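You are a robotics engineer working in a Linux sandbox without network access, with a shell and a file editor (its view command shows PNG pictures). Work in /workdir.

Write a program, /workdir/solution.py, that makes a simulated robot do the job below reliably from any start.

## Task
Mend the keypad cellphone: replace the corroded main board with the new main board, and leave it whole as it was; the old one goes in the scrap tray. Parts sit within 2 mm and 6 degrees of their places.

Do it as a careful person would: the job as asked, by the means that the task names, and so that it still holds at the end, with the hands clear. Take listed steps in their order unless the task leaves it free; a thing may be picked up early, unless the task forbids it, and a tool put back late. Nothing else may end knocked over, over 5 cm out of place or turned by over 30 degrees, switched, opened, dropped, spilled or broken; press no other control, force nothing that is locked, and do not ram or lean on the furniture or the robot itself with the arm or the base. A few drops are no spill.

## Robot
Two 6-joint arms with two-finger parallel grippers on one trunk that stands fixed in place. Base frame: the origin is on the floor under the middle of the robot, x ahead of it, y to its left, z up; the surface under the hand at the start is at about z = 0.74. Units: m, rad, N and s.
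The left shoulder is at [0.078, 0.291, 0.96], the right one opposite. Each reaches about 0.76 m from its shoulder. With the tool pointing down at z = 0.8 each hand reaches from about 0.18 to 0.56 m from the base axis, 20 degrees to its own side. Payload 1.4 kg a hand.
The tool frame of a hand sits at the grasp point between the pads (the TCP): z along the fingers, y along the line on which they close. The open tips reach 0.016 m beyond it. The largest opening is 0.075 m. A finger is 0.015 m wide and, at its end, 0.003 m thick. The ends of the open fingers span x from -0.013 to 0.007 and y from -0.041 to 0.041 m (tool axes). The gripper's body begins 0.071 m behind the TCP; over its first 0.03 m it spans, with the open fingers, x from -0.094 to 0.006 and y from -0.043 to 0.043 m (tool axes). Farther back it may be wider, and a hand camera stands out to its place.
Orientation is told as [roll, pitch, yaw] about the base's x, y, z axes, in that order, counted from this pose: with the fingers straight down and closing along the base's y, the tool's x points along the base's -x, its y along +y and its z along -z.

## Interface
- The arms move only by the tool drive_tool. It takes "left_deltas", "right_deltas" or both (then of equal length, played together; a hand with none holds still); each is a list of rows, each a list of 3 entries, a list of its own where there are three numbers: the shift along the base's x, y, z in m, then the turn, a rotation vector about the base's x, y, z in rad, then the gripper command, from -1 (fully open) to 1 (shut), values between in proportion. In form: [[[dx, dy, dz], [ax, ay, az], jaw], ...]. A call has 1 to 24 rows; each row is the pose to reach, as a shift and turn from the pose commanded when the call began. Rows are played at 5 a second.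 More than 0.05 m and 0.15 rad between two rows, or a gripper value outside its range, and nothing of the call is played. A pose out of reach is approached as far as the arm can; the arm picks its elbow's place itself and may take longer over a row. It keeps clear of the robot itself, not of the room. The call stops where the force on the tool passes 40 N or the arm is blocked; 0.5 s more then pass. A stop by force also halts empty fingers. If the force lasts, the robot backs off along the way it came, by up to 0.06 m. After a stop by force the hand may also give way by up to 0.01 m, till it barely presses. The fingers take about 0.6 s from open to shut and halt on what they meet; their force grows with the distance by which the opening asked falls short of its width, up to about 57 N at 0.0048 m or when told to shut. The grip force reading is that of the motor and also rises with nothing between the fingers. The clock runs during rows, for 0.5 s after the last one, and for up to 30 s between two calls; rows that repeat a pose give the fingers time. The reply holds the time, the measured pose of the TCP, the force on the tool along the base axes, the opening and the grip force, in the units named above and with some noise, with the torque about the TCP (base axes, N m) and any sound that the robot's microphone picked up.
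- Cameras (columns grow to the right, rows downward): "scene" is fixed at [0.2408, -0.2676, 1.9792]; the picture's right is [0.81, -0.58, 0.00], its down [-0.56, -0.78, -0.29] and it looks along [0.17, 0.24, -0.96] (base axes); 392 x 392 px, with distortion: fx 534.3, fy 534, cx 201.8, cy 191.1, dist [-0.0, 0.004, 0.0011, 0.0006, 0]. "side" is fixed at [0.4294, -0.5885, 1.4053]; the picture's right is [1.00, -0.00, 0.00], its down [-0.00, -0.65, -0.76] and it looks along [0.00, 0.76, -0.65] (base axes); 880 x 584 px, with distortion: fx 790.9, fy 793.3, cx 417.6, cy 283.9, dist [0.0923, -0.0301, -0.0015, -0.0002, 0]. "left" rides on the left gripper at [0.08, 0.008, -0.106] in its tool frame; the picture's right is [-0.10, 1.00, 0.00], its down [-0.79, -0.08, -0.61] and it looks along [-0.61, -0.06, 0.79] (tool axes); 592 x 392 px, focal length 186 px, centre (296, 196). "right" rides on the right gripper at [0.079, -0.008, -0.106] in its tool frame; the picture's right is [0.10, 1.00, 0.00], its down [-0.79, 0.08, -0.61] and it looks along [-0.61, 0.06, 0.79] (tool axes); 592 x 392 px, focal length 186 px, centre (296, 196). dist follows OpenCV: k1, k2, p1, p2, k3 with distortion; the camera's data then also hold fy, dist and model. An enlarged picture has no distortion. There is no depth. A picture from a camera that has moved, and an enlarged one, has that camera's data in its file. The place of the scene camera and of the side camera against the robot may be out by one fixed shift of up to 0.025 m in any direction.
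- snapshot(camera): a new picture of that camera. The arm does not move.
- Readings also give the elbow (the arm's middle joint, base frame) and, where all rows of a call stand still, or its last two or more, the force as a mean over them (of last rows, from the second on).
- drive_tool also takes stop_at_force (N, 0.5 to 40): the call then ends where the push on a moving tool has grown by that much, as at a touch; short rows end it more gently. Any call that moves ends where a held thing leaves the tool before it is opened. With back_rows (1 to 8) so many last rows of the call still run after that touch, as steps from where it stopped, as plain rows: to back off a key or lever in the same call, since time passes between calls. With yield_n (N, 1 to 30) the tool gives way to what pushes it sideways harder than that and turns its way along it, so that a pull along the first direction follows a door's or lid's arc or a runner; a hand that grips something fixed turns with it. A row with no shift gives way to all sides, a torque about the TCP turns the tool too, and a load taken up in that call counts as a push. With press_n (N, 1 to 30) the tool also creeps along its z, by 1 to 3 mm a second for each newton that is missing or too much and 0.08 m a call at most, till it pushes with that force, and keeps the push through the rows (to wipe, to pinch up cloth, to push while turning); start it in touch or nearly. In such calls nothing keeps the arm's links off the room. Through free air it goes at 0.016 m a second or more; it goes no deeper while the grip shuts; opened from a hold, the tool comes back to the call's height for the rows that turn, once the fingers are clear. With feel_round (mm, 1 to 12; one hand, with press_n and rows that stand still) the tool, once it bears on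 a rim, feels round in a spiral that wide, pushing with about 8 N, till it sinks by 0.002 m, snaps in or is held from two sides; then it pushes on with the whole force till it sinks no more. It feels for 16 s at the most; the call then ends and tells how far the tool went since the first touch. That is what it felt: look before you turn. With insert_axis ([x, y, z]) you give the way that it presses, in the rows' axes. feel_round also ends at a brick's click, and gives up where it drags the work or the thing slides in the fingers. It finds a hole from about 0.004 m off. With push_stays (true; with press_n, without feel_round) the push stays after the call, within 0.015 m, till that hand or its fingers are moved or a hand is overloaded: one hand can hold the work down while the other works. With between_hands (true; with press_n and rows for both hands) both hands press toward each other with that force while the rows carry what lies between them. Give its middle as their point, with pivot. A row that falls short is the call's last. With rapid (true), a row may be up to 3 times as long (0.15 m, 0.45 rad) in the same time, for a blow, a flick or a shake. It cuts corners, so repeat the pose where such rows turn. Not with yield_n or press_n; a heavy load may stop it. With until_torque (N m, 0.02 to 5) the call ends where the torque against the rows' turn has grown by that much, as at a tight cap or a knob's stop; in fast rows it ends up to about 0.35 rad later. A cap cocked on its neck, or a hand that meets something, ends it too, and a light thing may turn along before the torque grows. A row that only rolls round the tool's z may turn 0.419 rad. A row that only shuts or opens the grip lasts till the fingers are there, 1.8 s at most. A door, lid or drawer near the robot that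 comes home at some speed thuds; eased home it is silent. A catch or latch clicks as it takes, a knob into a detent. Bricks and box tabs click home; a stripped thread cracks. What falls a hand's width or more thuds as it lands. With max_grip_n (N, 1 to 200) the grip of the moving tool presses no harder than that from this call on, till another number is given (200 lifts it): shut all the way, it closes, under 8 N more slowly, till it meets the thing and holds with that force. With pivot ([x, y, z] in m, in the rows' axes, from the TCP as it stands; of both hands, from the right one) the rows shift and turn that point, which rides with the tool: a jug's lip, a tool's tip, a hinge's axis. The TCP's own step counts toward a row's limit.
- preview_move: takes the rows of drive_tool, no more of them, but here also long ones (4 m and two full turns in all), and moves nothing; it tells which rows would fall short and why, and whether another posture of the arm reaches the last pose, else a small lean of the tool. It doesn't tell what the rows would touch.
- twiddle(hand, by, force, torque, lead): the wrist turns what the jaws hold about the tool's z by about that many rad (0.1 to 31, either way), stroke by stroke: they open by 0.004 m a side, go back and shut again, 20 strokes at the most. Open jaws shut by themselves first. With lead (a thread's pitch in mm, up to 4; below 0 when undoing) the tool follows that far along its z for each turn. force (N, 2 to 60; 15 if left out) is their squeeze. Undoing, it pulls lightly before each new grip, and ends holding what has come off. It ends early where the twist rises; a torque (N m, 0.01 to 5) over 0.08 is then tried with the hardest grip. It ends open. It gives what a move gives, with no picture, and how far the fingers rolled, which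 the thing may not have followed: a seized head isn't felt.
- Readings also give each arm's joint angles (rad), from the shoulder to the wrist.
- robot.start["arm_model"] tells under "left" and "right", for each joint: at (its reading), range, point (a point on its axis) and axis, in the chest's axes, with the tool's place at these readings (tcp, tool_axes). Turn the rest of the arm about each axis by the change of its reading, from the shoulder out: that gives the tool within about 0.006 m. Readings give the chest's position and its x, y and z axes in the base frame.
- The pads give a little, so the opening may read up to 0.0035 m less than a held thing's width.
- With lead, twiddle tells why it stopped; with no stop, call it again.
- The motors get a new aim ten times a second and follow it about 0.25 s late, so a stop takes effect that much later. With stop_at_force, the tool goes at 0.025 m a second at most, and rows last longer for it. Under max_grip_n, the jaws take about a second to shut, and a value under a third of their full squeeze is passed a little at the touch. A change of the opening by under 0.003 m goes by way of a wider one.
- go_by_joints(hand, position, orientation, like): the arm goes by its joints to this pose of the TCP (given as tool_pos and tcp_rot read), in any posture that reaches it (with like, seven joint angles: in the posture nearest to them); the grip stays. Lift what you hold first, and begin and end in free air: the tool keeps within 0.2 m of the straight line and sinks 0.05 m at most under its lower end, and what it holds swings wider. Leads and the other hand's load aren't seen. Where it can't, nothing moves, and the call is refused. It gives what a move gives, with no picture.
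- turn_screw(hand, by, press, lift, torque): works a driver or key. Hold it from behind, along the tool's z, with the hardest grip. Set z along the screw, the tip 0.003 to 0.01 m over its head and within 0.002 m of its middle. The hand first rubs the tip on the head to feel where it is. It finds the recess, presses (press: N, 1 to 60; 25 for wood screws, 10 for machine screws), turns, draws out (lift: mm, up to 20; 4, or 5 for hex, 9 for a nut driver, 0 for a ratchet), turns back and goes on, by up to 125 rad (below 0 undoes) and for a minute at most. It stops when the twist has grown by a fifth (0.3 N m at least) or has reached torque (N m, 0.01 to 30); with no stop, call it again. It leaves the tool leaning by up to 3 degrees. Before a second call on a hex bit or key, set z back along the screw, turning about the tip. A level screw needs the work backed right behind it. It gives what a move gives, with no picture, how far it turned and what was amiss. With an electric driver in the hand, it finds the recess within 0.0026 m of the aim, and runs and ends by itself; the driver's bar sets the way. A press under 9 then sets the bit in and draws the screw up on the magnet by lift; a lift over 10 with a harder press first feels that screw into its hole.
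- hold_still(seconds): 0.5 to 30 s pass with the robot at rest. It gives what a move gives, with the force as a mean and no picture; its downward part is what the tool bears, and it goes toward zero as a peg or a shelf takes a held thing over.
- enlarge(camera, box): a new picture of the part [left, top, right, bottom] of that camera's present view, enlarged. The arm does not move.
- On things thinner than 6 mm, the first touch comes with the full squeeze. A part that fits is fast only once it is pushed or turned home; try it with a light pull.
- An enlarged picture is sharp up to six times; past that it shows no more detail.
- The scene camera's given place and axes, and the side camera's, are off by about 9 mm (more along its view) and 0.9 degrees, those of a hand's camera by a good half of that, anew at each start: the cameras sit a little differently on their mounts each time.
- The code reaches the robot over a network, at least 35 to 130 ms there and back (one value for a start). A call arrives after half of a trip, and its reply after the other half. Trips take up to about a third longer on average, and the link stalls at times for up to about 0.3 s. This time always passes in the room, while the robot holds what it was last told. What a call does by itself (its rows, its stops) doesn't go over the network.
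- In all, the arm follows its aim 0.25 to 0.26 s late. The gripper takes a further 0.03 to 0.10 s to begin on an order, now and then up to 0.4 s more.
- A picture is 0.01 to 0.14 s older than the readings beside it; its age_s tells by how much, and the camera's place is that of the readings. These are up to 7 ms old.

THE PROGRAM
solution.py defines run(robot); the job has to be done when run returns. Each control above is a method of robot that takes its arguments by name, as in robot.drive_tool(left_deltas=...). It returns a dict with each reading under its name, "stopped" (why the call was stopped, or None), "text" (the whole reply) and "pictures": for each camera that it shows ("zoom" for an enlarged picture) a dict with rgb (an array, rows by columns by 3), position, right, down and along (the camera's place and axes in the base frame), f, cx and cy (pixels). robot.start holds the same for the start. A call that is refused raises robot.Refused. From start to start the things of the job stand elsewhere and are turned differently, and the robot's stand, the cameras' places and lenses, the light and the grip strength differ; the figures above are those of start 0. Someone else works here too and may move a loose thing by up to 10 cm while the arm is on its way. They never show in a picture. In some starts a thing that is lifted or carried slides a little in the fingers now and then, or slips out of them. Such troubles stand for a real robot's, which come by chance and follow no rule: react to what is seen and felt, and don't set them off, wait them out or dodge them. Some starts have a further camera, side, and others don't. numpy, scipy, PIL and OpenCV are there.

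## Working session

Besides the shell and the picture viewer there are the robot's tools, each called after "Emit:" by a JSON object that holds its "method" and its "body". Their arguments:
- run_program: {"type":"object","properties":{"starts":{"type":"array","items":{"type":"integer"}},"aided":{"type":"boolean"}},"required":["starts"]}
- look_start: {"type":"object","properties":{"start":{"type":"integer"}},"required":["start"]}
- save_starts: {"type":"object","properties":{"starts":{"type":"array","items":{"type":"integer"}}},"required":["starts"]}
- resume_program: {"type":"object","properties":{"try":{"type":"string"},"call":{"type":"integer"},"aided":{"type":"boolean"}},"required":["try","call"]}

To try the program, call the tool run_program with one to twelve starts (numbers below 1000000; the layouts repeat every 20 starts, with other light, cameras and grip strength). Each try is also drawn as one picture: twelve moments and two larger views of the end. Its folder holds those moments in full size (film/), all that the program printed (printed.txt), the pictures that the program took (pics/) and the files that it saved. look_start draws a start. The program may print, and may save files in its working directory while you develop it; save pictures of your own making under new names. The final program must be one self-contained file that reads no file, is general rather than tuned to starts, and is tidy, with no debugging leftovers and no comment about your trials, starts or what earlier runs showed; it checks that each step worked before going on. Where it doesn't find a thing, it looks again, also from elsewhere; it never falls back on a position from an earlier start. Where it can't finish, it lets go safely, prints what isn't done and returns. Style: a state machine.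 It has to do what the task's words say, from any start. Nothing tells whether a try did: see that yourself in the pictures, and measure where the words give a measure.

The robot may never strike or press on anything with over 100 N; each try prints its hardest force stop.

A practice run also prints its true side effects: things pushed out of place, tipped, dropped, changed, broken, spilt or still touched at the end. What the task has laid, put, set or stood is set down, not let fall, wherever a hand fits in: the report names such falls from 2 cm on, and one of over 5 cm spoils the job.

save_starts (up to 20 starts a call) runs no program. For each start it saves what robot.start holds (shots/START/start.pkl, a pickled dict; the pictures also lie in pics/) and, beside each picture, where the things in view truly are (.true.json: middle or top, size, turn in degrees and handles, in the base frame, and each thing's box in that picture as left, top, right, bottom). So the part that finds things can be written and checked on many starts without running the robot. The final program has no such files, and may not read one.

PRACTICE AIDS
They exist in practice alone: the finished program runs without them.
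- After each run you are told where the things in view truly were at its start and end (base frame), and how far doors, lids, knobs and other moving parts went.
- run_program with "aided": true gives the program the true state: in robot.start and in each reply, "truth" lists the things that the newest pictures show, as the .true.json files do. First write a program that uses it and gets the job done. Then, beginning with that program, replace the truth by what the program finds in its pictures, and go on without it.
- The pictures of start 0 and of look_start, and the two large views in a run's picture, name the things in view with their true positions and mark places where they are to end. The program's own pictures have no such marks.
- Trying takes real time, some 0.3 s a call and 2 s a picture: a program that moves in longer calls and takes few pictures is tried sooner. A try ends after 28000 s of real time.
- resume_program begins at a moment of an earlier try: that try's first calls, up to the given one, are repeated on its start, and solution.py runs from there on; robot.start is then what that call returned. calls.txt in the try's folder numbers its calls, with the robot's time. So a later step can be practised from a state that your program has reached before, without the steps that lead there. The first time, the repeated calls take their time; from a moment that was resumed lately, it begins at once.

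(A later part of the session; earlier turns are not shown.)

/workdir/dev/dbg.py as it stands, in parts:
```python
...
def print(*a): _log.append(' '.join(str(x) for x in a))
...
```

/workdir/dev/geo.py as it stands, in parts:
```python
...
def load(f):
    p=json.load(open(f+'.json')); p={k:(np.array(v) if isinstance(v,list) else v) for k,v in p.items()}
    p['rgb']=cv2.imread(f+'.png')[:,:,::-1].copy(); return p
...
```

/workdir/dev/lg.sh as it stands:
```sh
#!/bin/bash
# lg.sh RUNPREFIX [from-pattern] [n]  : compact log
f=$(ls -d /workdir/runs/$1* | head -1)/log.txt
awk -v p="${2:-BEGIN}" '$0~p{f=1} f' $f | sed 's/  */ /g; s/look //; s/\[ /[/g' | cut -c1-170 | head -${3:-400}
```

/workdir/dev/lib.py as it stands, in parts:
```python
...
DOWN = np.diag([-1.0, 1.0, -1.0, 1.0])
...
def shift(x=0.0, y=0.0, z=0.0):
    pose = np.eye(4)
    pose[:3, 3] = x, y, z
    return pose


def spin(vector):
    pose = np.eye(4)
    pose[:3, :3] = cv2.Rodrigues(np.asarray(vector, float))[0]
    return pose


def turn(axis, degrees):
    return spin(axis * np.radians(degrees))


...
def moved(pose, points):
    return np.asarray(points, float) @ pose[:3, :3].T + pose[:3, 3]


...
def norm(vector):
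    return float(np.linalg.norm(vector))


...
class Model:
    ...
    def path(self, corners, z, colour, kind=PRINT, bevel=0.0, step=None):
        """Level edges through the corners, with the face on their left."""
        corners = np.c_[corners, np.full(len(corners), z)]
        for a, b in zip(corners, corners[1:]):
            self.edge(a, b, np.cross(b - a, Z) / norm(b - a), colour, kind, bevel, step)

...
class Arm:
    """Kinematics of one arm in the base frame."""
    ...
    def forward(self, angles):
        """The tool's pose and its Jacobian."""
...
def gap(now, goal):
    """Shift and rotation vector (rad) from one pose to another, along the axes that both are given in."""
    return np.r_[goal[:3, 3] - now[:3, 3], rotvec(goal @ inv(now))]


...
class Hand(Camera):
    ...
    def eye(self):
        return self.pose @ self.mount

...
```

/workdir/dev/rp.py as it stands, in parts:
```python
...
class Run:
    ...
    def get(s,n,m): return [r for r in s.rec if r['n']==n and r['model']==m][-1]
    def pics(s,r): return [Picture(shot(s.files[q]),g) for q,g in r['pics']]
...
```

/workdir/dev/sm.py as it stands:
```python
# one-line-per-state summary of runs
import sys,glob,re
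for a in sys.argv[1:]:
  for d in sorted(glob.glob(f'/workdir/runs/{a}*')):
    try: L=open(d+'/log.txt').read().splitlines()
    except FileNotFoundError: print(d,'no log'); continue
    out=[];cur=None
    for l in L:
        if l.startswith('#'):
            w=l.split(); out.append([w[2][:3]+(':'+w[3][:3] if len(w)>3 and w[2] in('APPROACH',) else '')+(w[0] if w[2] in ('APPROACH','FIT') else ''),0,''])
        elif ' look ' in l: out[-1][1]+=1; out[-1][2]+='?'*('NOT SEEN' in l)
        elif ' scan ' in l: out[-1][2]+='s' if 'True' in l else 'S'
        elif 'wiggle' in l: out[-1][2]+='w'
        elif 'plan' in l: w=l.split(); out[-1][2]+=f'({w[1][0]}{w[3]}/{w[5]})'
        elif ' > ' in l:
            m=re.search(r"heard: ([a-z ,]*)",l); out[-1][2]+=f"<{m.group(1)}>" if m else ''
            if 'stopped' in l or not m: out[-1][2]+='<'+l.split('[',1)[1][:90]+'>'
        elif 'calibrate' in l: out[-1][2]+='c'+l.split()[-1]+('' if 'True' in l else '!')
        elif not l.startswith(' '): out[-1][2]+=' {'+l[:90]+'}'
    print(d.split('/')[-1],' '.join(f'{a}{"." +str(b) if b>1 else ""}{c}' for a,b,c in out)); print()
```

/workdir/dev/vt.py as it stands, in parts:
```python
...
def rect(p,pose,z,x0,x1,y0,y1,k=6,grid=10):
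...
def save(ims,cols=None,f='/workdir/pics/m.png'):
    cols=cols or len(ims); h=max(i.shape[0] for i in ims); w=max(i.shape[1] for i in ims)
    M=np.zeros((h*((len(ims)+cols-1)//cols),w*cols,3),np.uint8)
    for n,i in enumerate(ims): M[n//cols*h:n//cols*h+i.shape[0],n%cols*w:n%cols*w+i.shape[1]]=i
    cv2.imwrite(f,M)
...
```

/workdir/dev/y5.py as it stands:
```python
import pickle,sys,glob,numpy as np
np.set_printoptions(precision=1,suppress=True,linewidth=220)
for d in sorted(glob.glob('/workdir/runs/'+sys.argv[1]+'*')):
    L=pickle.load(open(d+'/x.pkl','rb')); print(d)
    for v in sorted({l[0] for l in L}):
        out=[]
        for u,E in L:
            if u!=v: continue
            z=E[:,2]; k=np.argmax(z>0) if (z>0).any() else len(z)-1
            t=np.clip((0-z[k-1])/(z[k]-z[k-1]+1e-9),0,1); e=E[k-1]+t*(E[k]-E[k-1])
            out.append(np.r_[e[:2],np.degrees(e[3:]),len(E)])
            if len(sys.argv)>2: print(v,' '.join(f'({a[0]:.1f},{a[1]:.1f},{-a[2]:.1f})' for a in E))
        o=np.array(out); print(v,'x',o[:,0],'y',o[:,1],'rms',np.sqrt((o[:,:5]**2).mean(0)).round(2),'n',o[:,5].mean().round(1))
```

```bash
cd /workdir/dev; python3 y5.py 022 v
```

```text
/workdir/runs/022_start25
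0 (2.4,-4.3,18.0) (0.2,-1.1,12.9) (0.3,0.9,7.8) (-2.1,0.3,4.0) (-1.9,0.1,3.9) (-0.2,1.4,2.7) (0.0,0.8,2.8) (0.1,0.6,2.4) (1.2,-0.9,-0.8)
0 (1.6,-2.1,18.7) (1.6,0.4,14.7) (-0.1,0.5,8.6) (-1.6,-0.9,5.8) (-0.4,0.3,3.6) (0.6,0.4,0.2)
0 (0.8,-0.6,16.9) (1.0,0.5,12.3) (-2.0,-0.0,8.7) (0.1,1.1,4.2) (-0.0,0.7,3.0) (-0.5,-0.4,2.8) (1.0,0.4,-1.1)
0 (2.6,-0.8,17.1) (1.3,0.5,14.0) (-0.9,0.6,9.1) (-1.0,0.4,5.5) (-0.5,0.7,3.2) (-0.5,0.4,2.6) (-0.7,-0.1,-0.2)
0 (3.6,0.4,17.0) (0.9,-0.1,12.0) (-0.5,-1.4,7.7) (0.7,0.0,4.0) (-0.6,-0.0,1.5) (-0.9,-0.1,-0.9)
0 (2.5,-4.5,18.1) (0.6,0.5,13.7) (-0.1,0.2,9.6) (-1.8,-0.6,7.1) (-0.1,0.8,4.2) (0.6,1.2,2.3) (0.4,1.2,2.4) (-1.5,0.0,2.2) (-0.3,0.1,1.9) (-0.7,-0.7,0.4)
0 (3.4,-2.6,17.8) (1.4,-1.0,13.1) (-1.2,0.7,8.4) (-1.8,0.0,6.6) (-0.0,1.3,4.0) (-0.3,1.2,3.2) (0.8,0.4,1.2) (0.5,-0.2,1.1) (-1.3,-0.8,-0.9)
0 x [ 0.9  0.6  0.6 -0.7 -0.8 -0.7 -0.5] y [-0.5  0.4  0.2 -0.1 -0.1 -0.7 -0.5] rms [0.7 0.4 0.2 0.1 0.1] n 7.7
1 (1.1,-3.4,16.7) (-0.5,-1.3,14.5) (1.0,0.9,10.0) (-0.1,0.4,7.2) (-0.2,0.2,3.7) (-0.7,0.0,2.8) (0.1,-0.4,0.8) (0.7,-0.7,-2.1)
1 (1.5,-1.0,18.5) (0.9,-0.1,14.5) (-0.9,0.6,10.7) (-2.4,-0.2,7.3) (0.7,-0.0,3.8) (0.3,0.4,2.9) (-0.2,0.2,0.8) (-0.8,-0.1,-1.1)
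1 (1.8,-1.6,18.2) (1.2,0.2,14.4) (0.1,0.0,10.5) (-1.9,-1.6,6.9) (-0.2,0.7,4.0) (0.3,1.0,1.7) (-0.8,-0.2,0.2)
1 (3.1,-3.3,17.1) (0.7,0.7,14.0) (-2.0,0.6,10.8) (0.9,0.2,6.2) (-0.8,-0.4,4.7) (-0.2,-0.1,3.1) (0.3,0.3,1.0) (-0.2,-0.6,-1.1)
1 (2.4,-0.6,17.1) (1.9,0.2,13.4) (-2.7,-0.5,10.4) (0.6,1.4,5.4) (0.3,0.8,3.7) (0.1,0.7,2.1) (-1.2,-1.2,-0.8)
1 (1.2,-1.2,16.3) (-0.4,-0.4,14.1) (0.2,0.7,9.7) (-0.9,-0.1,6.2) (-0.4,0.7,2.8) (-1.5,-0.7,1.7) (1.3,1.3,-0.8)
1 (2.3,-0.9,17.9) (0.7,0.7,14.2) (-1.3,-0.1,9.7) (-1.7,-0.2,6.9) (0.0,-0.7,4.2) (-0.0,-0.2,3.2) (0.3,0.2,0.8) (0.3,0.0,-1.5)
1 x [ 0.2 -0.4 -0.8  0.1 -0.8  0.3  0.3] y [-0.5  0.  -0.2 -0.1 -0.7  0.6  0.1] rms [0.5 0.4 0.3 0.3 0.1] n 7.6
2 (1.2,-1.7,17.2) (0.8,0.3,13.1) (-0.1,-0.0,9.4) (-1.7,-0.4,7.7) (-0.6,-0.3,4.6) (0.1,-0.0,2.6) (-0.1,0.6,2.3) (-0.2,0.5,1.3) (-0.2,0.4,-0.2)
2 (3.4,-2.4,17.8) (0.1,0.8,13.6) (-0.5,0.5,10.1) (-1.7,-1.2,7.9) (-0.2,0.1,5.6) (-0.4,-0.1,3.4) (-0.4,-0.0,3.4) (0.6,0.5,1.7) (0.5,-0.1,0.5)
2 (1.4,-2.8,16.8) (0.9,0.8,12.6) (-0.9,-0.3,9.0) (-1.1,0.1,7.3) (-0.3,0.6,4.3) (0.4,0.7,2.2) (-1.3,0.6,0.8) (-1.2,0.6,0.7) (0.1,-1.0,0.2)
2 (0.8,-1.7,17.4) (-0.7,0.3,15.1) (-0.8,-0.2,12.4) (0.5,1.7,7.8) (0.1,1.1,5.1) (-0.7,-0.0,3.5) (0.1,0.5,2.5) (-0.2,0.3,1.8) (0.9,-0.7,0.1)
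2 (1.6,-2.4,19.1) (-0.1,1.4,15.3) (-1.4,0.4,13.0) (0.4,0.2,7.5) (0.2,-0.4,5.1) (-0.7,-1.0,4.1) (0.3,0.5,2.1) (0.4,0.6,1.1) (0.2,0.7,0.2)
2 (2.6,-0.4,16.6) (-0.1,1.0,12.9) (-1.7,0.2,9.6) (-1.2,0.5,6.6) (-0.6,-0.8,5.0) (0.1,0.3,3.3) (0.3,0.6,1.9) (-0.0,-0.1,0.3)
2 (2.2,-1.5,19.2) (0.9,1.1,15.0) (-1.2,0.1,11.3) (-1.0,0.3,8.0) (-0.4,0.6,6.3) (0.7,-0.5,3.3) (0.3,0.3,2.2) (-0.7,-0.3,1.7) (-0.3,-0.1,-0.5)
2 x [-0.2  0.5  0.1  0.9  0.2 -0.  -0.4] y [ 0.4 -0.1 -1.  -0.7  0.7 -0.1 -0.2] rms [0.4 0.6 0.4 0.5 0.1] n 8.9
/workdir/runs/022_start26
0 (-1.0,-3.9,16.7) (1.2,0.4,7.8) (0.0,0.3,4.9) (-1.2,-0.3,4.7) (-0.2,0.4,1.6) (0.8,1.0,-4.1)
0 (-3.2,-2.7,18.3) (3.4,3.1,8.0) (-1.0,1.2,9.5) (-0.7,1.4,3.8) (-0.8,1.5,2.6) (0.1,1.2,1.4) (-1.1,0.6,3.1) (-0.1,0.5,2.3) (0.1,0.7,-0.0)
0 (1.9,0.8,14.0) (0.3,-0.7,9.3) (11.8,5.6,-6.7)
0 (1.7,-1.7,13.7) (-1.2,-0.1,10.0) (1.0,0.9,3.0) (-0.1,-0.6,5.1) (-1.1,-0.6,2.6) (-0.2,1.1,-0.1)
0 (1.6,0.9,12.2) (0.4,-0.5,8.5) (-0.8,-0.3,7.8) (-0.9,0.9,5.2) (0.9,-0.7,1.4) (-0.6,-0.1,3.0) (-1.7,-0.6,2.3) (1.4,1.6,-2.8)
0 (1.8,-0.6,16.1) (0.9,1.0,8.8) (-0.7,0.2,7.6) (-0.1,0.8,0.5) (0.7,-0.4,-0.5)
0 (0.6,-1.3,16.8) (0.0,-0.3,11.7) (0.6,1.1,4.9) (-1.4,0.0,6.1) (0.2,0.5,2.0) (1.5,0.8,-2.5)
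0 x [ 0.1  0.1  7.  -0.2 -0.3  0.4  0.8] y [0.6 0.7 3.  1.  0.4 0.1 0.6] rms [2.6 1.3 0.1 0.2 0.1] n 6.1
1 (-1.7,0.2,17.8) (1.3,1.6,11.9) (-1.1,0.3,9.7) (-0.8,-0.2,6.5) (0.7,0.4,2.5) (-0.6,-0.3,3.1) (0.9,0.5,-1.3)
1 (1.6,-3.3,12.5) (1.3,1.6,6.1) (-1.4,0.3,7.1) (0.1,1.0,1.8) (-0.9,-0.1,4.7) (0.1,0.6,-1.0)
1 (3.2,-2.5,17.6) (6.0,4.1,4.8) (-2.8,-0.7,6.9) (-1.0,-0.5,4.8) (-0.7,-0.4,3.2) (-0.6,-0.3,2.9) (1.1,0.8,-1.5)
1 (1.1,-0.7,16.2) (-0.1,-0.2,13.8) (-0.3,0.9,8.7) (-0.5,-0.5,4.2) (-1.4,-1.1,4.1) (1.1,1.9,0.3)
1 (0.9,0.2,15.5) (-0.6,0.3,13.4) (0.5,0.1,8.8) (-0.3,-0.1,4.9) (-0.3,0.1,3.6) (0.4,-1.8,0.9) (0.6,1.9,-1.0)
1 (2.3,-0.4,15.2) (-0.6,-0.1,10.8) (0.3,-0.3,6.5) (-0.2,0.4,5.0) (-0.9,0.1,4.0) (1.1,0.9,-0.8)
1 (0.1,-0.6,17.6) (0.6,0.8,11.2) (-0.3,0.2,9.7) (-1.6,-0.6,7.4) (1.7,0.6,-1.5)
1 x [ 0.4 -0.1  0.5  1.1  0.5  0.8  1.2] y [0.3 0.4 0.4 1.9 0.  0.8 0.4] rms [0.8 0.8 0.3 0.3 0.1] n 6.3
2 (2.0,-1.5,8.3) (-0.8,0.9,8.5) (-0.9,0.7,5.3) (-0.6,1.3,3.8) (0.0,0.7,2.7) (-0.9,-0.2,4.1) (1.3,-0.0,-1.1)
2 (-8.0,-5.8,28.9) (-3.2,-0.4,26.2) (-0.9,-0.1,22.8) (0.1,-0.5,20.7) (0.2,1.3,17.0) (-2.3,0.4,17.0) (0.5,-0.5,10.4) (0.6,-0.5,7.5) (0.1,-0.5,5.6) (0.1,-1.2,3.8) (0.3,1.3,-0.0)
2 (-6.5,-8.8,29.4) (-2.9,-1.3,27.4) (-1.5,-0.6,24.3) (0.5,0.5,20.2) (0.1,-0.4,18.9) (-1.1,0.8,15.5) (-0.4,1.0,9.3) (0.0,0.3,8.0) (0.6,-0.1,4.7) (-0.1,-0.1,4.9) (-0.8,-0.6,4.7) (0.6,0.4,1.2)
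2 (1.1,0.2,14.5) (-0.2,-0.5,12.8) (0.4,0.2,8.9) (0.3,0.4,6.7) (0.0,-0.3,4.1) (0.5,0.2,2.1) (0.4,0.1,1.8) (-0.1,-0.1,1.4) (-1.0,-2.0,-1.6)
2 (1.6,-0.4,14.7) (0.6,-0.3,8.6) (-0.6,-0.2,9.0) (1.4,1.0,1.9) (-3.0,-0.8,6.1) (2.6,0.4,-2.6)
2 (0.6,0.0,16.4) (2.3,-1.5,8.0) (-1.5,0.6,8.4) (-0.6,1.1,5.8) (2.3,1.4,-0.7)
2 (1.0,1.1,15.6) (0.0,-0.6,9.3) (0.0,0.3,6.9) (-0.6,0.2,6.4) (-0.1,0.0,3.9) (1.1,0.9,0.5) (-1.5,-0.6,1.0) (1.6,0.6,-0.9)
2 x [ 0.9  0.3  0.6 -0.5  0.9  2.   0.2] y [-0.1  1.3  0.4 -1.   0.1  1.3  0.1] rms [1.  0.8 0.4 0.3 0.1] n 8.3
```

View /workdir/runs/022_start26/film.png

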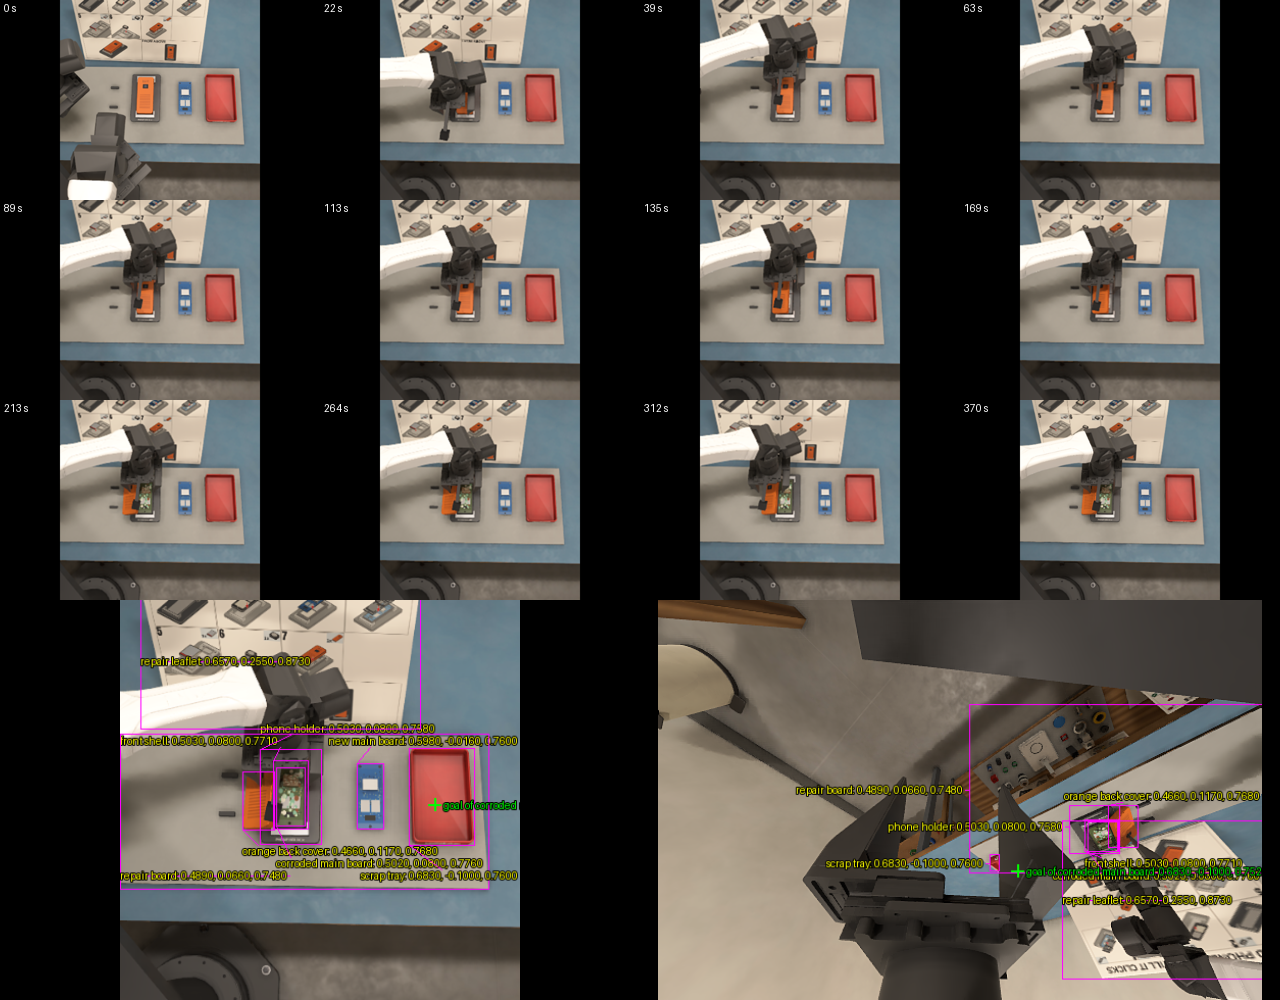

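```bash
cd /workdir/dev; cat > y6.py <<'EOF'
import pickle,sys,glob,io
sys.path.insert(0,'/workdir/dev')
import numpy as np
exec(open('/workdir/dev/lib.py').read())
S=pickle.load(open('/workdir/runs/019_start26/start.pkl','rb'))
a=Arm(S,'right'); np.set_printoptions(precision=2,suppress=True,linewidth=200)
print(a.rest,a.low,a.high); print(a.points); print(a.axes); print(a.tool)
q=a.rest.copy()
for e in np.arange(0,1.3,.1):
    q[2]=e; q[3]=0; P,J=a.forward(q); 
    chain=np.eye(4); pts=[]
    for point,axis,angle in zip(a.points,a.axes,q-a.rest):
        pts.append(moved(chain,point)); chain=chain@shift(*point)@spin(axis*angle)@shift(*-point)
    print(round(e,1),round(norm(pts[3]-pts[1]),1))
EOF
python3 y6.py; grep -h " > " ../runs/019_start26/log.txt | sed 's/.*(row [0-9]*: //; s/;.*//' | uniq -c | head -30
```

```text
[0.76 0.27 1.57 1.3  1.58 0.76] [-2.58 -1.54  0.03 -1.54  0.03 -2.06] [3.02 2.06 3.05 1.54 3.11 2.06]
[[  60.  -300.   919.1]
 [  74.5 -286.2  960. ]
 [ 126.3 -237.1 1214.2]
 [ 309.2  -63.6 1206. ]
 [ 337.9  -36.5 1132. ]
 [ 309.3  -63.8 1096.7]]
[[ 0.    0.    1.  ]
 [-0.69  0.73  0.  ]
 [-0.69  0.73  0.  ]
 [-0.69  0.73  0.  ]
 [-0.73 -0.69  0.  ]
 [ 0.   -0.   -1.  ]]
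[[ -1.   -0.    0.  265.8]
 [ -0.    1.   -0.  -64.4]
 [ -0.   -0.   -1.  965.5]
 [  0.    0.    0.    1. ]]
0.0 512.5
0.1 515.0
0.2 516.2
0.3 516.0
0.4 514.6
0.5 511.9
0.6 507.9
0.7 502.7
0.8 496.2
0.9 488.4
1.0 479.5
1.1 469.3
1.2 458.0
      8 joint 6 at its end (1 is at the shoulder)
      1   #40 > left ['heard: pop'] F [1.6, 0.3, -0.8]
      1   #75 > left ['heard: pop'] F [0.9, 0.1, -0.6]
     12 the arm is stretched
     16 joint 4 at its end (1 is at the shoulder)
      1   #228 > right ['stops so far: 1', 'stopped in row 1 (right hand): the arm was blocked
      1   #231 > right ['stops so far: 1'] F [3.8, 1.1, -3.1]
     20 joint 3 at its end (1 is at the shoulder)
      1   #262 > right ['stops so far: 1'] F [12.0, 5.0, 1.2]
      1 the arm is stretched
      1   #264 > right ['stops so far: 1'] F [-1.7, -0.7, -3.4]
      2 the arm is stretched
      1   #267 > right ['stops so far: 1'] F [20.1, 9.3, 3.7]
      1   #268 > right ['stops so far: 1'] F [17.4, 7.4, 0.9]
      1   #269 > right ['stops so far: 1'] F [17.2, 8.1, 2.3]
      1   #270 > right ['stops so far: 1'] F [17.9, 7.6, 1.6]
      1   #273 > right ['stops so far: 1'] F [17.2, 7.7, 1.4]
      1   #274 > right ['stops so far: 1'] F [19.0, 8.0, 2.7]
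      1   #275 > right ['stops so far: 1'] F [18.4, 8.4, 3.5]
      1   #276 > right ['stops so far: 1'] F [18.9, 7.9, 3.3]
      1   #277 > right ['stops so far: 1'] F [18.7, 7.7, 4.2]
      1   #280 > right ['stops so far: 1'] F [21.3, 7.8, 2.9]
      1   #281 > right ['stops so far: 1'] F [19.7, 7.8, 3.1]
      1   #282 > right ['stops so far: 1'] F [19.1, 8.8, 3.0]
      1   #283 > right ['stops so far: 1'] F [20.2, 8.7, 3.0]
      1   #286 > right ['stops so far: 1'] F [18.9, 8.1, 3.4]
      1   #287 > right ['stops so far: 1'] F [18.5, 8.1, 2.7]
      1   #288 > right ['stops so far: 1'] F [19.5, 8.1, 1.9]
      1   #289 > right ['stops so far: 1'] F [19.2, 8.1, 2.2]
      1   #292 > right ['stops so far: 1'] F [19.3, 9.0, 3.0]
```

View /workdir/runs/019_start26/film.png

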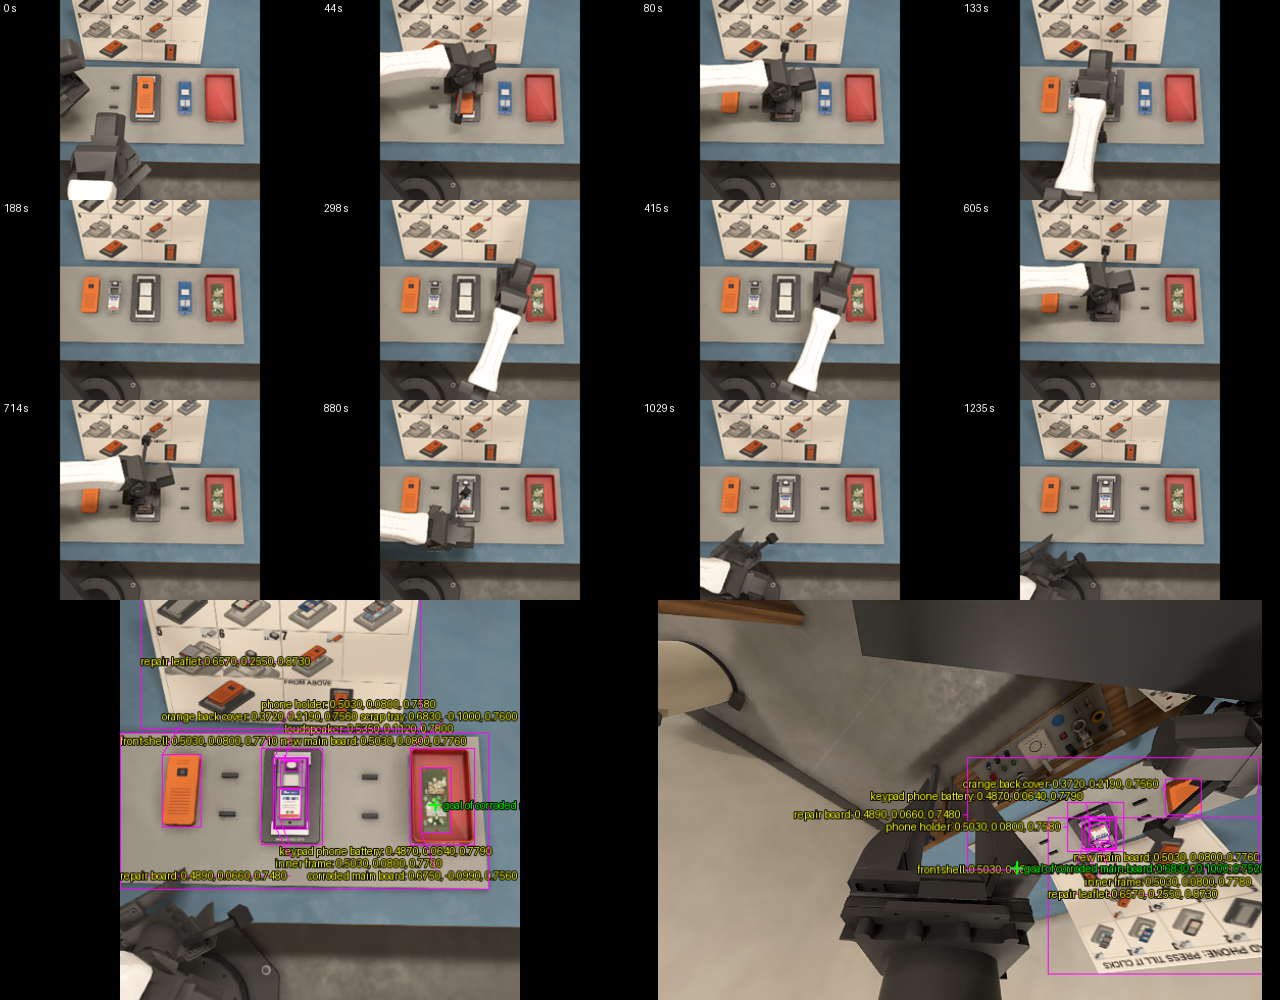

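```bash
cd /workdir/dev; grep -h " > " ../runs/019_start25/log.txt | sed 's/.*(row [0-9]*: //; s/;.*//' | sort | uniq -c | sort -rn | head -5;  grep -h " > " ../runs/019_start26/log.txt | tail -2 | cut -c1-250; python3 sm.py 019_start26 | sed 's/<[^>]*>//g' | cut -c600-2600; ./lg.sh 019_start25 "#347 frame" 22
```

```text
    439 the arm would meet the robot's body
      1   #62 > left ['heard: pop'] F [-0.1, -0.5, -1.4]
      1   #29 > left ['heard: pop'] F [0.2, -0.5, -1.2]
  #1176 > left ['left hand out of reach, approached as far as the arm can: row 1 (row 1: joint 6 at its end (1 is at the shoulder); short by 0.011 m and 0.105 rad)', 'stops so far: 2'] F [0.7, 0.8, 1.3]
  #1177 > left ['left hand out of reach, approached as far as the arm can: row 1 (row 1: joint 6 at its end (1 is at the shoulder); short by 0.011 m and 0.105 rad)', 'stops so far: 2'] F [-1.1, 0.7, -0.1]
get round the new main board} REC APP:new#347(r90/36) REA.5 {reach: the fingers don't get round the new main board} REC APP:new#390(r90/36) REA.3 GRI CAR.3 FIT#420.9 PRE REL APP:new#442(l-90/0) APP:fra#446(l-90/3) REA.2 GRI CAR.3 FIT#477.21wwwww PRE REL APP:fra#523(l-90/0) SEEs APP:fra#530(l-90/0) REA.2 GRI CAR.2 FIT#548.6 PRE REL SEEs APP:fra#568(l-90/0) APP:spk#570(l-90/12) APP:spk#573(l-90/9) APP:cov#578(l90/6) APP:cov#589(l90/6) APP:cov#600(l90/6) APP:cov#611(l90/6) APP:cov#622(l90/6) APP:cov#633(l90/6) APP:cov#644(l90/6) APP:cov#655(l90/6) APP:cov#666(l90/6) APP:cov#677(l90/6) APP:cov#688(l90/6) APP:cov#699(l90/6) APP:cov#710(l90/9) APP:cov#721(l90/9) APP:cov#732(l90/9) APP:cov#743(l90/9) APP:cov#754(l90/9)s APP:cov#767(l90/9) APP:cov#778(l90/9) APP:cov#789(l90/9) APP:cov#800(l90/9) APP:cov#811(l90/9)s APP:cov#824(l90/9) APP:cov#835(l90/9) APP:cov#846(l90/9) APP:cov#857(l90/9) APP:cov#869(l90/9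) APP:cov#880(l90/9) APP:cov#891(l90/9) APP:cov#902(l90/9) APP:cov#911(l90/9) APP:cov#920(l90/9) APP:cov#929(l90/9) APP:cov#938(l90/9) APP:cov#947(l90/9) APP:cov#956(l90/9) APP:cov#965(l90/9) APP:cov#974(l90/9) APP:cov#983(l90/12) APP:cov#992(l90/9) APP:cov#1001(l90/9) APP:cov#1010(l90/12) APP:cov#1019(l90/9) APP:cov#1028(l90/9) APP:cov#1037(l90/9) APP:cov#1046(l90/9) APP:cov#1055(l90/9) APP:cov#1064(l90/9) APP:cov#1073(l90/9) APP:cov#1082(l90/9)s APP:cov#1093(l90/9) APP:cov#1102(l90/9) APP:cov#1111(l90/9) APP:cov#1120(l90/9) APP:cov#1129(l90/9) APP:cov#1138(l90/9) APP:cov#1147(l90/12) APP:cov#1156(l90/9) APP:cov#1165(l90/9) GIV {Not done: back cover not in place}
```

```bash
cd /workdir/dev; cat > y7.py <<'EOF'
import pickle
exec(open('/workdir/dev/lib.py').read())
S=pickle.load(open('/workdir/runs/019_start26/start.pkl','rb'))
A={s:Arm(S,s) for s in('left','right')}
def elbow(a,pose):
    q=a.rest.copy(); scale=np.r_[1,1,1,300,300,300]
    for _ in range(60):
        now,J=a.forward(q); e=gap(now,pose)*scale
        if norm(e)<.5: return q
        J=J*scale[:,None]; st=np.linalg.solve(J.T@J+100*np.eye(6),J.T@e); q=np.clip(q+st/max(1,norm(st)/.4),a.low,a.high); q[2]=max(q[2],.3)
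for c in [(432,80),(503,151),(361,151),(503,80),(467,186),(467,115),(467,45),(397,115)]:
    B=shift(*c,748)@turn(Z,-45); out=[]
    for nm,h,yaw,p in [('Lph','left',90,(0,16,40)),('Lph0','left',90,(0,0,40)),('Rph','right',90,(0,18,38)),('Rnew','right',90,(135,18,22)),('Lnew0','left',0,(135,18,22)),('Lnew90','left',90,(135,18,22)),('Rtray','right',90,(245,9,19))]:
        r=[]
        for lim in (.67,.87,1.0,1.15):
            r.append(next((pt for pt in range(-9,70,3) if (q:=elbow(A[h],B@shift(*p)@turn(Z,yaw)@turn(Y,-pt)@DOWN)) is not None and q[2]>lim and min(*(q-A[h].low),*(A[h].high-q))>.05),'-'))
        out.append(nm+' '+'/'.join(map(str,r)))
    print(c,' | '.join(out))
EOF
python3 y7.py
```

```text
(432, 80) Lph -9/-9/-9/-9 | Lph0 -9/-9/-9/-9 | Rph 18/21/24/27 | Rnew 21/27/27/33 | Lnew0 24/27/30/33 | Lnew90 -/-/-/- | Rtray 30/33/36/42
(503, 151) Lph -9/-3/3/9 | Lph0 -9/-6/0/6 | Rph 42/48/51/54 | Rnew 48/51/54/60 | Lnew0 30/36/39/42 | Lnew90 -/-/-/- | Rtray 57/60/66/-
(361, 151) Lph -9/-9/-9/-9 | Lph0 -9/-9/-9/-9 | Rph 21/24/27/30 | Rnew 18/21/24/27 | Lnew0 0/3/6/9 | Lnew90 -9/-9/-6/3 | Rtray 21/24/27/30
(503, 80) Lph 0/9/15/27 | Lph0 -6/3/12/24 | Rph 30/33/36/42 | Rnew 39/42/45/48 | Lnew0 39/42/45/51 | Lnew90 -/-/-/- | Rtray 48/54/57/66
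(467, 186) Lph -9/-9/-9/-9 | Lph0 -9/-9/-9/-9 | Rph 45/48/51/54 | Rnew 45/48/51/57 | Lnew0 21/24/27/30 | Lnew90 30/42/51/69 | Rtray 48/54/57/63
(467, 115) Lph -9/-9/-9/-3 | Lph0 -9/-9/-9/-6 | Rph 30/33/36/39 | Rnew 33/36/39/45 | Lnew0 27/30/33/36 | Lnew90 -/-/-/- | Rtray 42/45/48/54
(467, 45) Lph -9/-6/3/18 | Lph0 -9/-9/0/15 | Rph 18/21/24/30 | Rnew 27/30/33/36 | Lnew0 36/39/42/45 | Lnew90 -/-/-/- | Rtray 36/39/45/48
(397, 115) Lph -9/-9/-9/-9 | Lph0 -9/-9/-9/-9 | Rph 21/24/24/30 | Rnew 21/24/27/30 | Lnew0 12/15/18/21 | Lnew90 9/24/-/- | Rtray 24/27/30/36
```

```bash
cd /workdir/dev; cat vt.py; ./lg.sh 019_start25 "CARRY old" 8; ./lg.sh 019_start23 "APPROACH new" 30
```

```text
import json,glob,os,sys
for f in ['p1_base','p2a_model','p2b_parts','p3_vision','p4_arm']: exec(open(f'/workdir/dev/{f}.py').read())
np.set_printoptions(precision=2,suppress=True,linewidth=200)
def shot(f):
    p=json.load(open(f+'.json')); p['rgb']=cv2.imread(f+'.png')[:,:,::-1].copy(); return p
def rd(run): return glob.glob(f'/workdir/runs/{run:03d}_*' if isinstance(run,int) else f'/workdir/runs/{run}')[0]
def rp(run,n): return glob.glob(rd(run)+f'/pics/{n:03d}_*.png')[0][:-4]
def pic(run,n,g=None): return Picture(shot(rp(run,n)),g)
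def draw(p,items,screen=None,k=2):
    im=cv2.resize(np.clip(p.rgb,0,255).astype(np.uint8)[:,:,::-1],None,fx=k,fy=k,interpolation=cv2.INTER_CUBIC).copy()
    for model,pose in items:
        sc=screen or Screen()
        sc=Screen(sc.hulls,[t for t in sc.things if t[1] is not model])
        idx,pts,t,a=outline_of(model,pose,sc)
        i2,nr,noise=measure([p],model,pose,sc,0.8)
        ok=set(i2[np.abs(misses(model,pose,i2,nr)[1])<1.5*noise]) if len(i2) else set()
        for i,q in zip(idx,p.project(pts)):
            if abs(q).max()<5000: cv2.circle(im,tuple(int(v) for v in np.round(((q+.5)*k-.5)*16)),20,(0,255,0) if i in ok else (255,0,255),-1,cv2.LINE_AA,4)
    return im
def rect(p,pose,z,x0,x1,y0,y1,k=6,grid=10):
    xs,ys=np.meshgrid(np.arange(x0,x1,1/k),np.arange(y1,y0,-1/k))
    px=p.project(moved(pose,np.stack([xs,ys,0*xs+z],-1)))
    im=np.clip(p.sample(px),0,255).astype(np.uint8)[:,:,::-1].copy()
    ov=im.copy()
    for x in range(int(np.ceil(x0/grid)*grid),int(x1),grid):
        cv2.line(ov,(int((x-x0)*k),0),(int((x-x0)*k),im.shape[0]),(0,255,255),1); cv2.putText(im,str(x),(int((x-x0)*k)+2,12),0,.4,(0,255,255));cv2.putText(ov,str(x),(int((x-x0)*k)+2,12),0,.4,(0,255,255))
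    for y in range(int(np.ceil(y0/grid)*grid),int(y1),grid):
        cv2.line(ov,(0,int((y1-y)*k)),(im.shape[1],int((y1-y)*k)),(0,255,255),1); cv2.putText(im,str(y),(2,int((y1-y)*k)-2),0,.4,(0,255,255));cv2.putText(ov,str(y),(2,int((y1-y)*k)-2),0,.4,(0,255,255))
    return cv2.addWeighted(im,.65,ov,.35,0)
def save(ims,cols=None,f='/workdir/pics/m.png'):
    cols=cols or len(ims); h=max(i.shape[0] for i in ims); w=max(i.shape[1] for i in ims)
    M=np.zeros((h*((len(ims)+cols-1)//cols),w*cols,3),np.uint8)
    for n,i in enumerate(ims): M[n//cols*h:n//cols*h+i.shape[0],n%cols*w:n%cols*w+i.shape[1]]=i
    cv2.imwrite(f,M)
def H(x,y): return shift(x,y,748)@turn(Z,-45)
#99 t=122 CARRY old scrap
 #103 old b0.87/154 p0.95/88 [-1.5 -1.2 14. -0.8 -0.8 0.2] tool [0.2 19. 4.5] lag 4 Fz -0.4 
 #106 old b0.00/0 p0.60/56 [244.8 -7.4 40.9 0.1 0. -0.1] tool [0.2 19. 4.5] lag -1 Fz 0.2 NOT SEEN
 #107 old b0.00/0 p0.57/54 [244.8 -7.4 40.9 0.1 0. -0.1] tool [0.2 19. 4.5] lag -1 Fz 0.2 NOT SEEN
 #109 scan right tray True 0.95/60 [271.9 4.2 0. 0. 0. 180. ]
#109 t=132 SET_DOWN old scrap
#119 t=143 RELEASE old scrap
#122 t=146 INSPECT_TRAY old scrap
#136 t=155 APPROACH new fit
 plan right yaw 90 pitch 21 room [0.08, 0.16] 16
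 #140 new b0.64/116 p0.88/215 [138.1 0.8 9.1 -1.2 0.5 0.9] tool [2. 18.5 37.1] lag 0 Fz 0.5 
#140 t=169 REACH new fit
 #145 new b0.66/103 p0.85/194 [139.5 -7.5 11.2 0.1 -0.2 -0. ] tool [-0.5 17.5 13.4] lag 1 Fz 0.8 
 #149 new b0.75/101 p0.82/179 [138.2 -4.8 9.7 0.2 -0.3 -0.2] tool [-0.2 18.8 4.5] lag -1 Fz 0.7 
#149 t=177 GRIP new fit
 #153 new b0.78/108 p0.81/137 [137.4 -3.8 9. 0.6 -0.1 0. ] tool [-0.1 19.6 4.7] lag -3 Fz 1.2 
#153 t=181 CARRY new fit
 #158 new b0.70/135 p0.82/141 [135.7 -0.3 38.2 -0.6 0.2 0.1] tool [-0.6 19.6 4.4] lag 3 Fz -0.4 
 #162 new b0.80/172 p0.77/131 [66.5 2. 38.4 -0.2 0.3 0.1] tool [-0. 19.7 4.5] lag 6 Fz -0.9 
 #162 below []
 #164 new b0.91/154 p0.90/153 [-1.3 -2. 14.6 -0.5 0.8 0.1] tool [-0.2 19.9 4.4] lag 7 Fz -1.7 
#164 t=194 FIT new fit
 #166 new b0.86/147 p0.92/156 [0.6 0.1 12.1 0.3 0.1 -0.3] tool [-0.3 19.9 4.4] lag -0 Fz 0.7 
 #168 new b0.88/150 p0.92/156 [-0.3 0.3 10.5 0.5 -0.2 -0.3] tool [-0.3 19.9 4.4] lag -2 Fz -0.2 
 #170 new b0.89/143 p0.93/158 [-0.4 1.8 9.7 0.5 -0.3 0. ] tool [-0.3 19.9 4.4] lag -3 Fz -0.7 
 #172 new b0.91/145 p0.86/146 [-0.4 1.6 9.3 0.3 -0.2 -0. ] tool [-0.3 19.8 4.3] lag -1 Fz 1.4 
 #174 new b0.88/157 p0.84/143 [-1.6 -1.9 6.5 -0.5 0.4 0.2] tool [-0.3 19.8 4.3] lag 2 Fz -0.2 
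 #176 new b0.91/159 p0.85/144 [-1.4 -1. 5.2 0. 0.4 0.1] tool [-0.3 19.8 4.3] lag 3 Fz -0.3 
 #178 new b0.88/156 p0.85/145 [-1.2 0.3 5.2 -0.1 0.2 0.1] tool [-0.3 19.8 4.3] lag 0 Fz 0.7 
 #180 new b0.85/160 p0.88/150 [0.1 -0.5 1.2 -0.3 -0.2 0. ] tool [-0.2 19.8 4.6] lag -0 Fz -0.3 
#180 t=207 PRESS new fit
#181 t=211 RELEASE new fit
#184 t=214 APPROACH new fit
 plan left yaw 90 pitch 0 room [0.33] 16
 #187 new b0.85/235 p0.91/221 [0.3 -0.4 -0.3 -0.2 0.2 0. ] tool [-1.1 23.5 38.2] lag 1 Fz -0.5 
#187 t=223 APPROACH frame fit
 plan left yaw 90 pitch 0 room [0.53, 0.34] 16
 #192 frame b0.86/233 p0.87/299 [-108.6 0.5 6.6 0.4 -0. 0.4] tool [-1.6 13.6 35.2] lag 1 Fz 0.1 
```

```bash
cd /workdir/dev; cat > y8.py <<'EOF'
from rp import *
R=Run('019_start25'); r=R.get(157,'bench'); ims=[]
r=R.get(132,'bench')
print([p.f for p in R.pics(r)])
for run,n in (('019_start25',157),('019_start23',162),('019_start22',183)):
    R=Run(run); r=R.get(n,'bench'); p=R.pics(r)[0]; print(p.f)
    ims.append(rect(p,r['pose'],24,-45,45,-80,80,k=6.5))
save(ims)
EOF
python3 y8.py; cp ../pics/m.png ../pics/m2.png;  K=1.55 python3 rp.py 019_start23 145:bench,new:w 164:bench,new 180:bench,new 103:bench,old
```

```text
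[186.5, 403.9]
186.5
186.5
186.5
```

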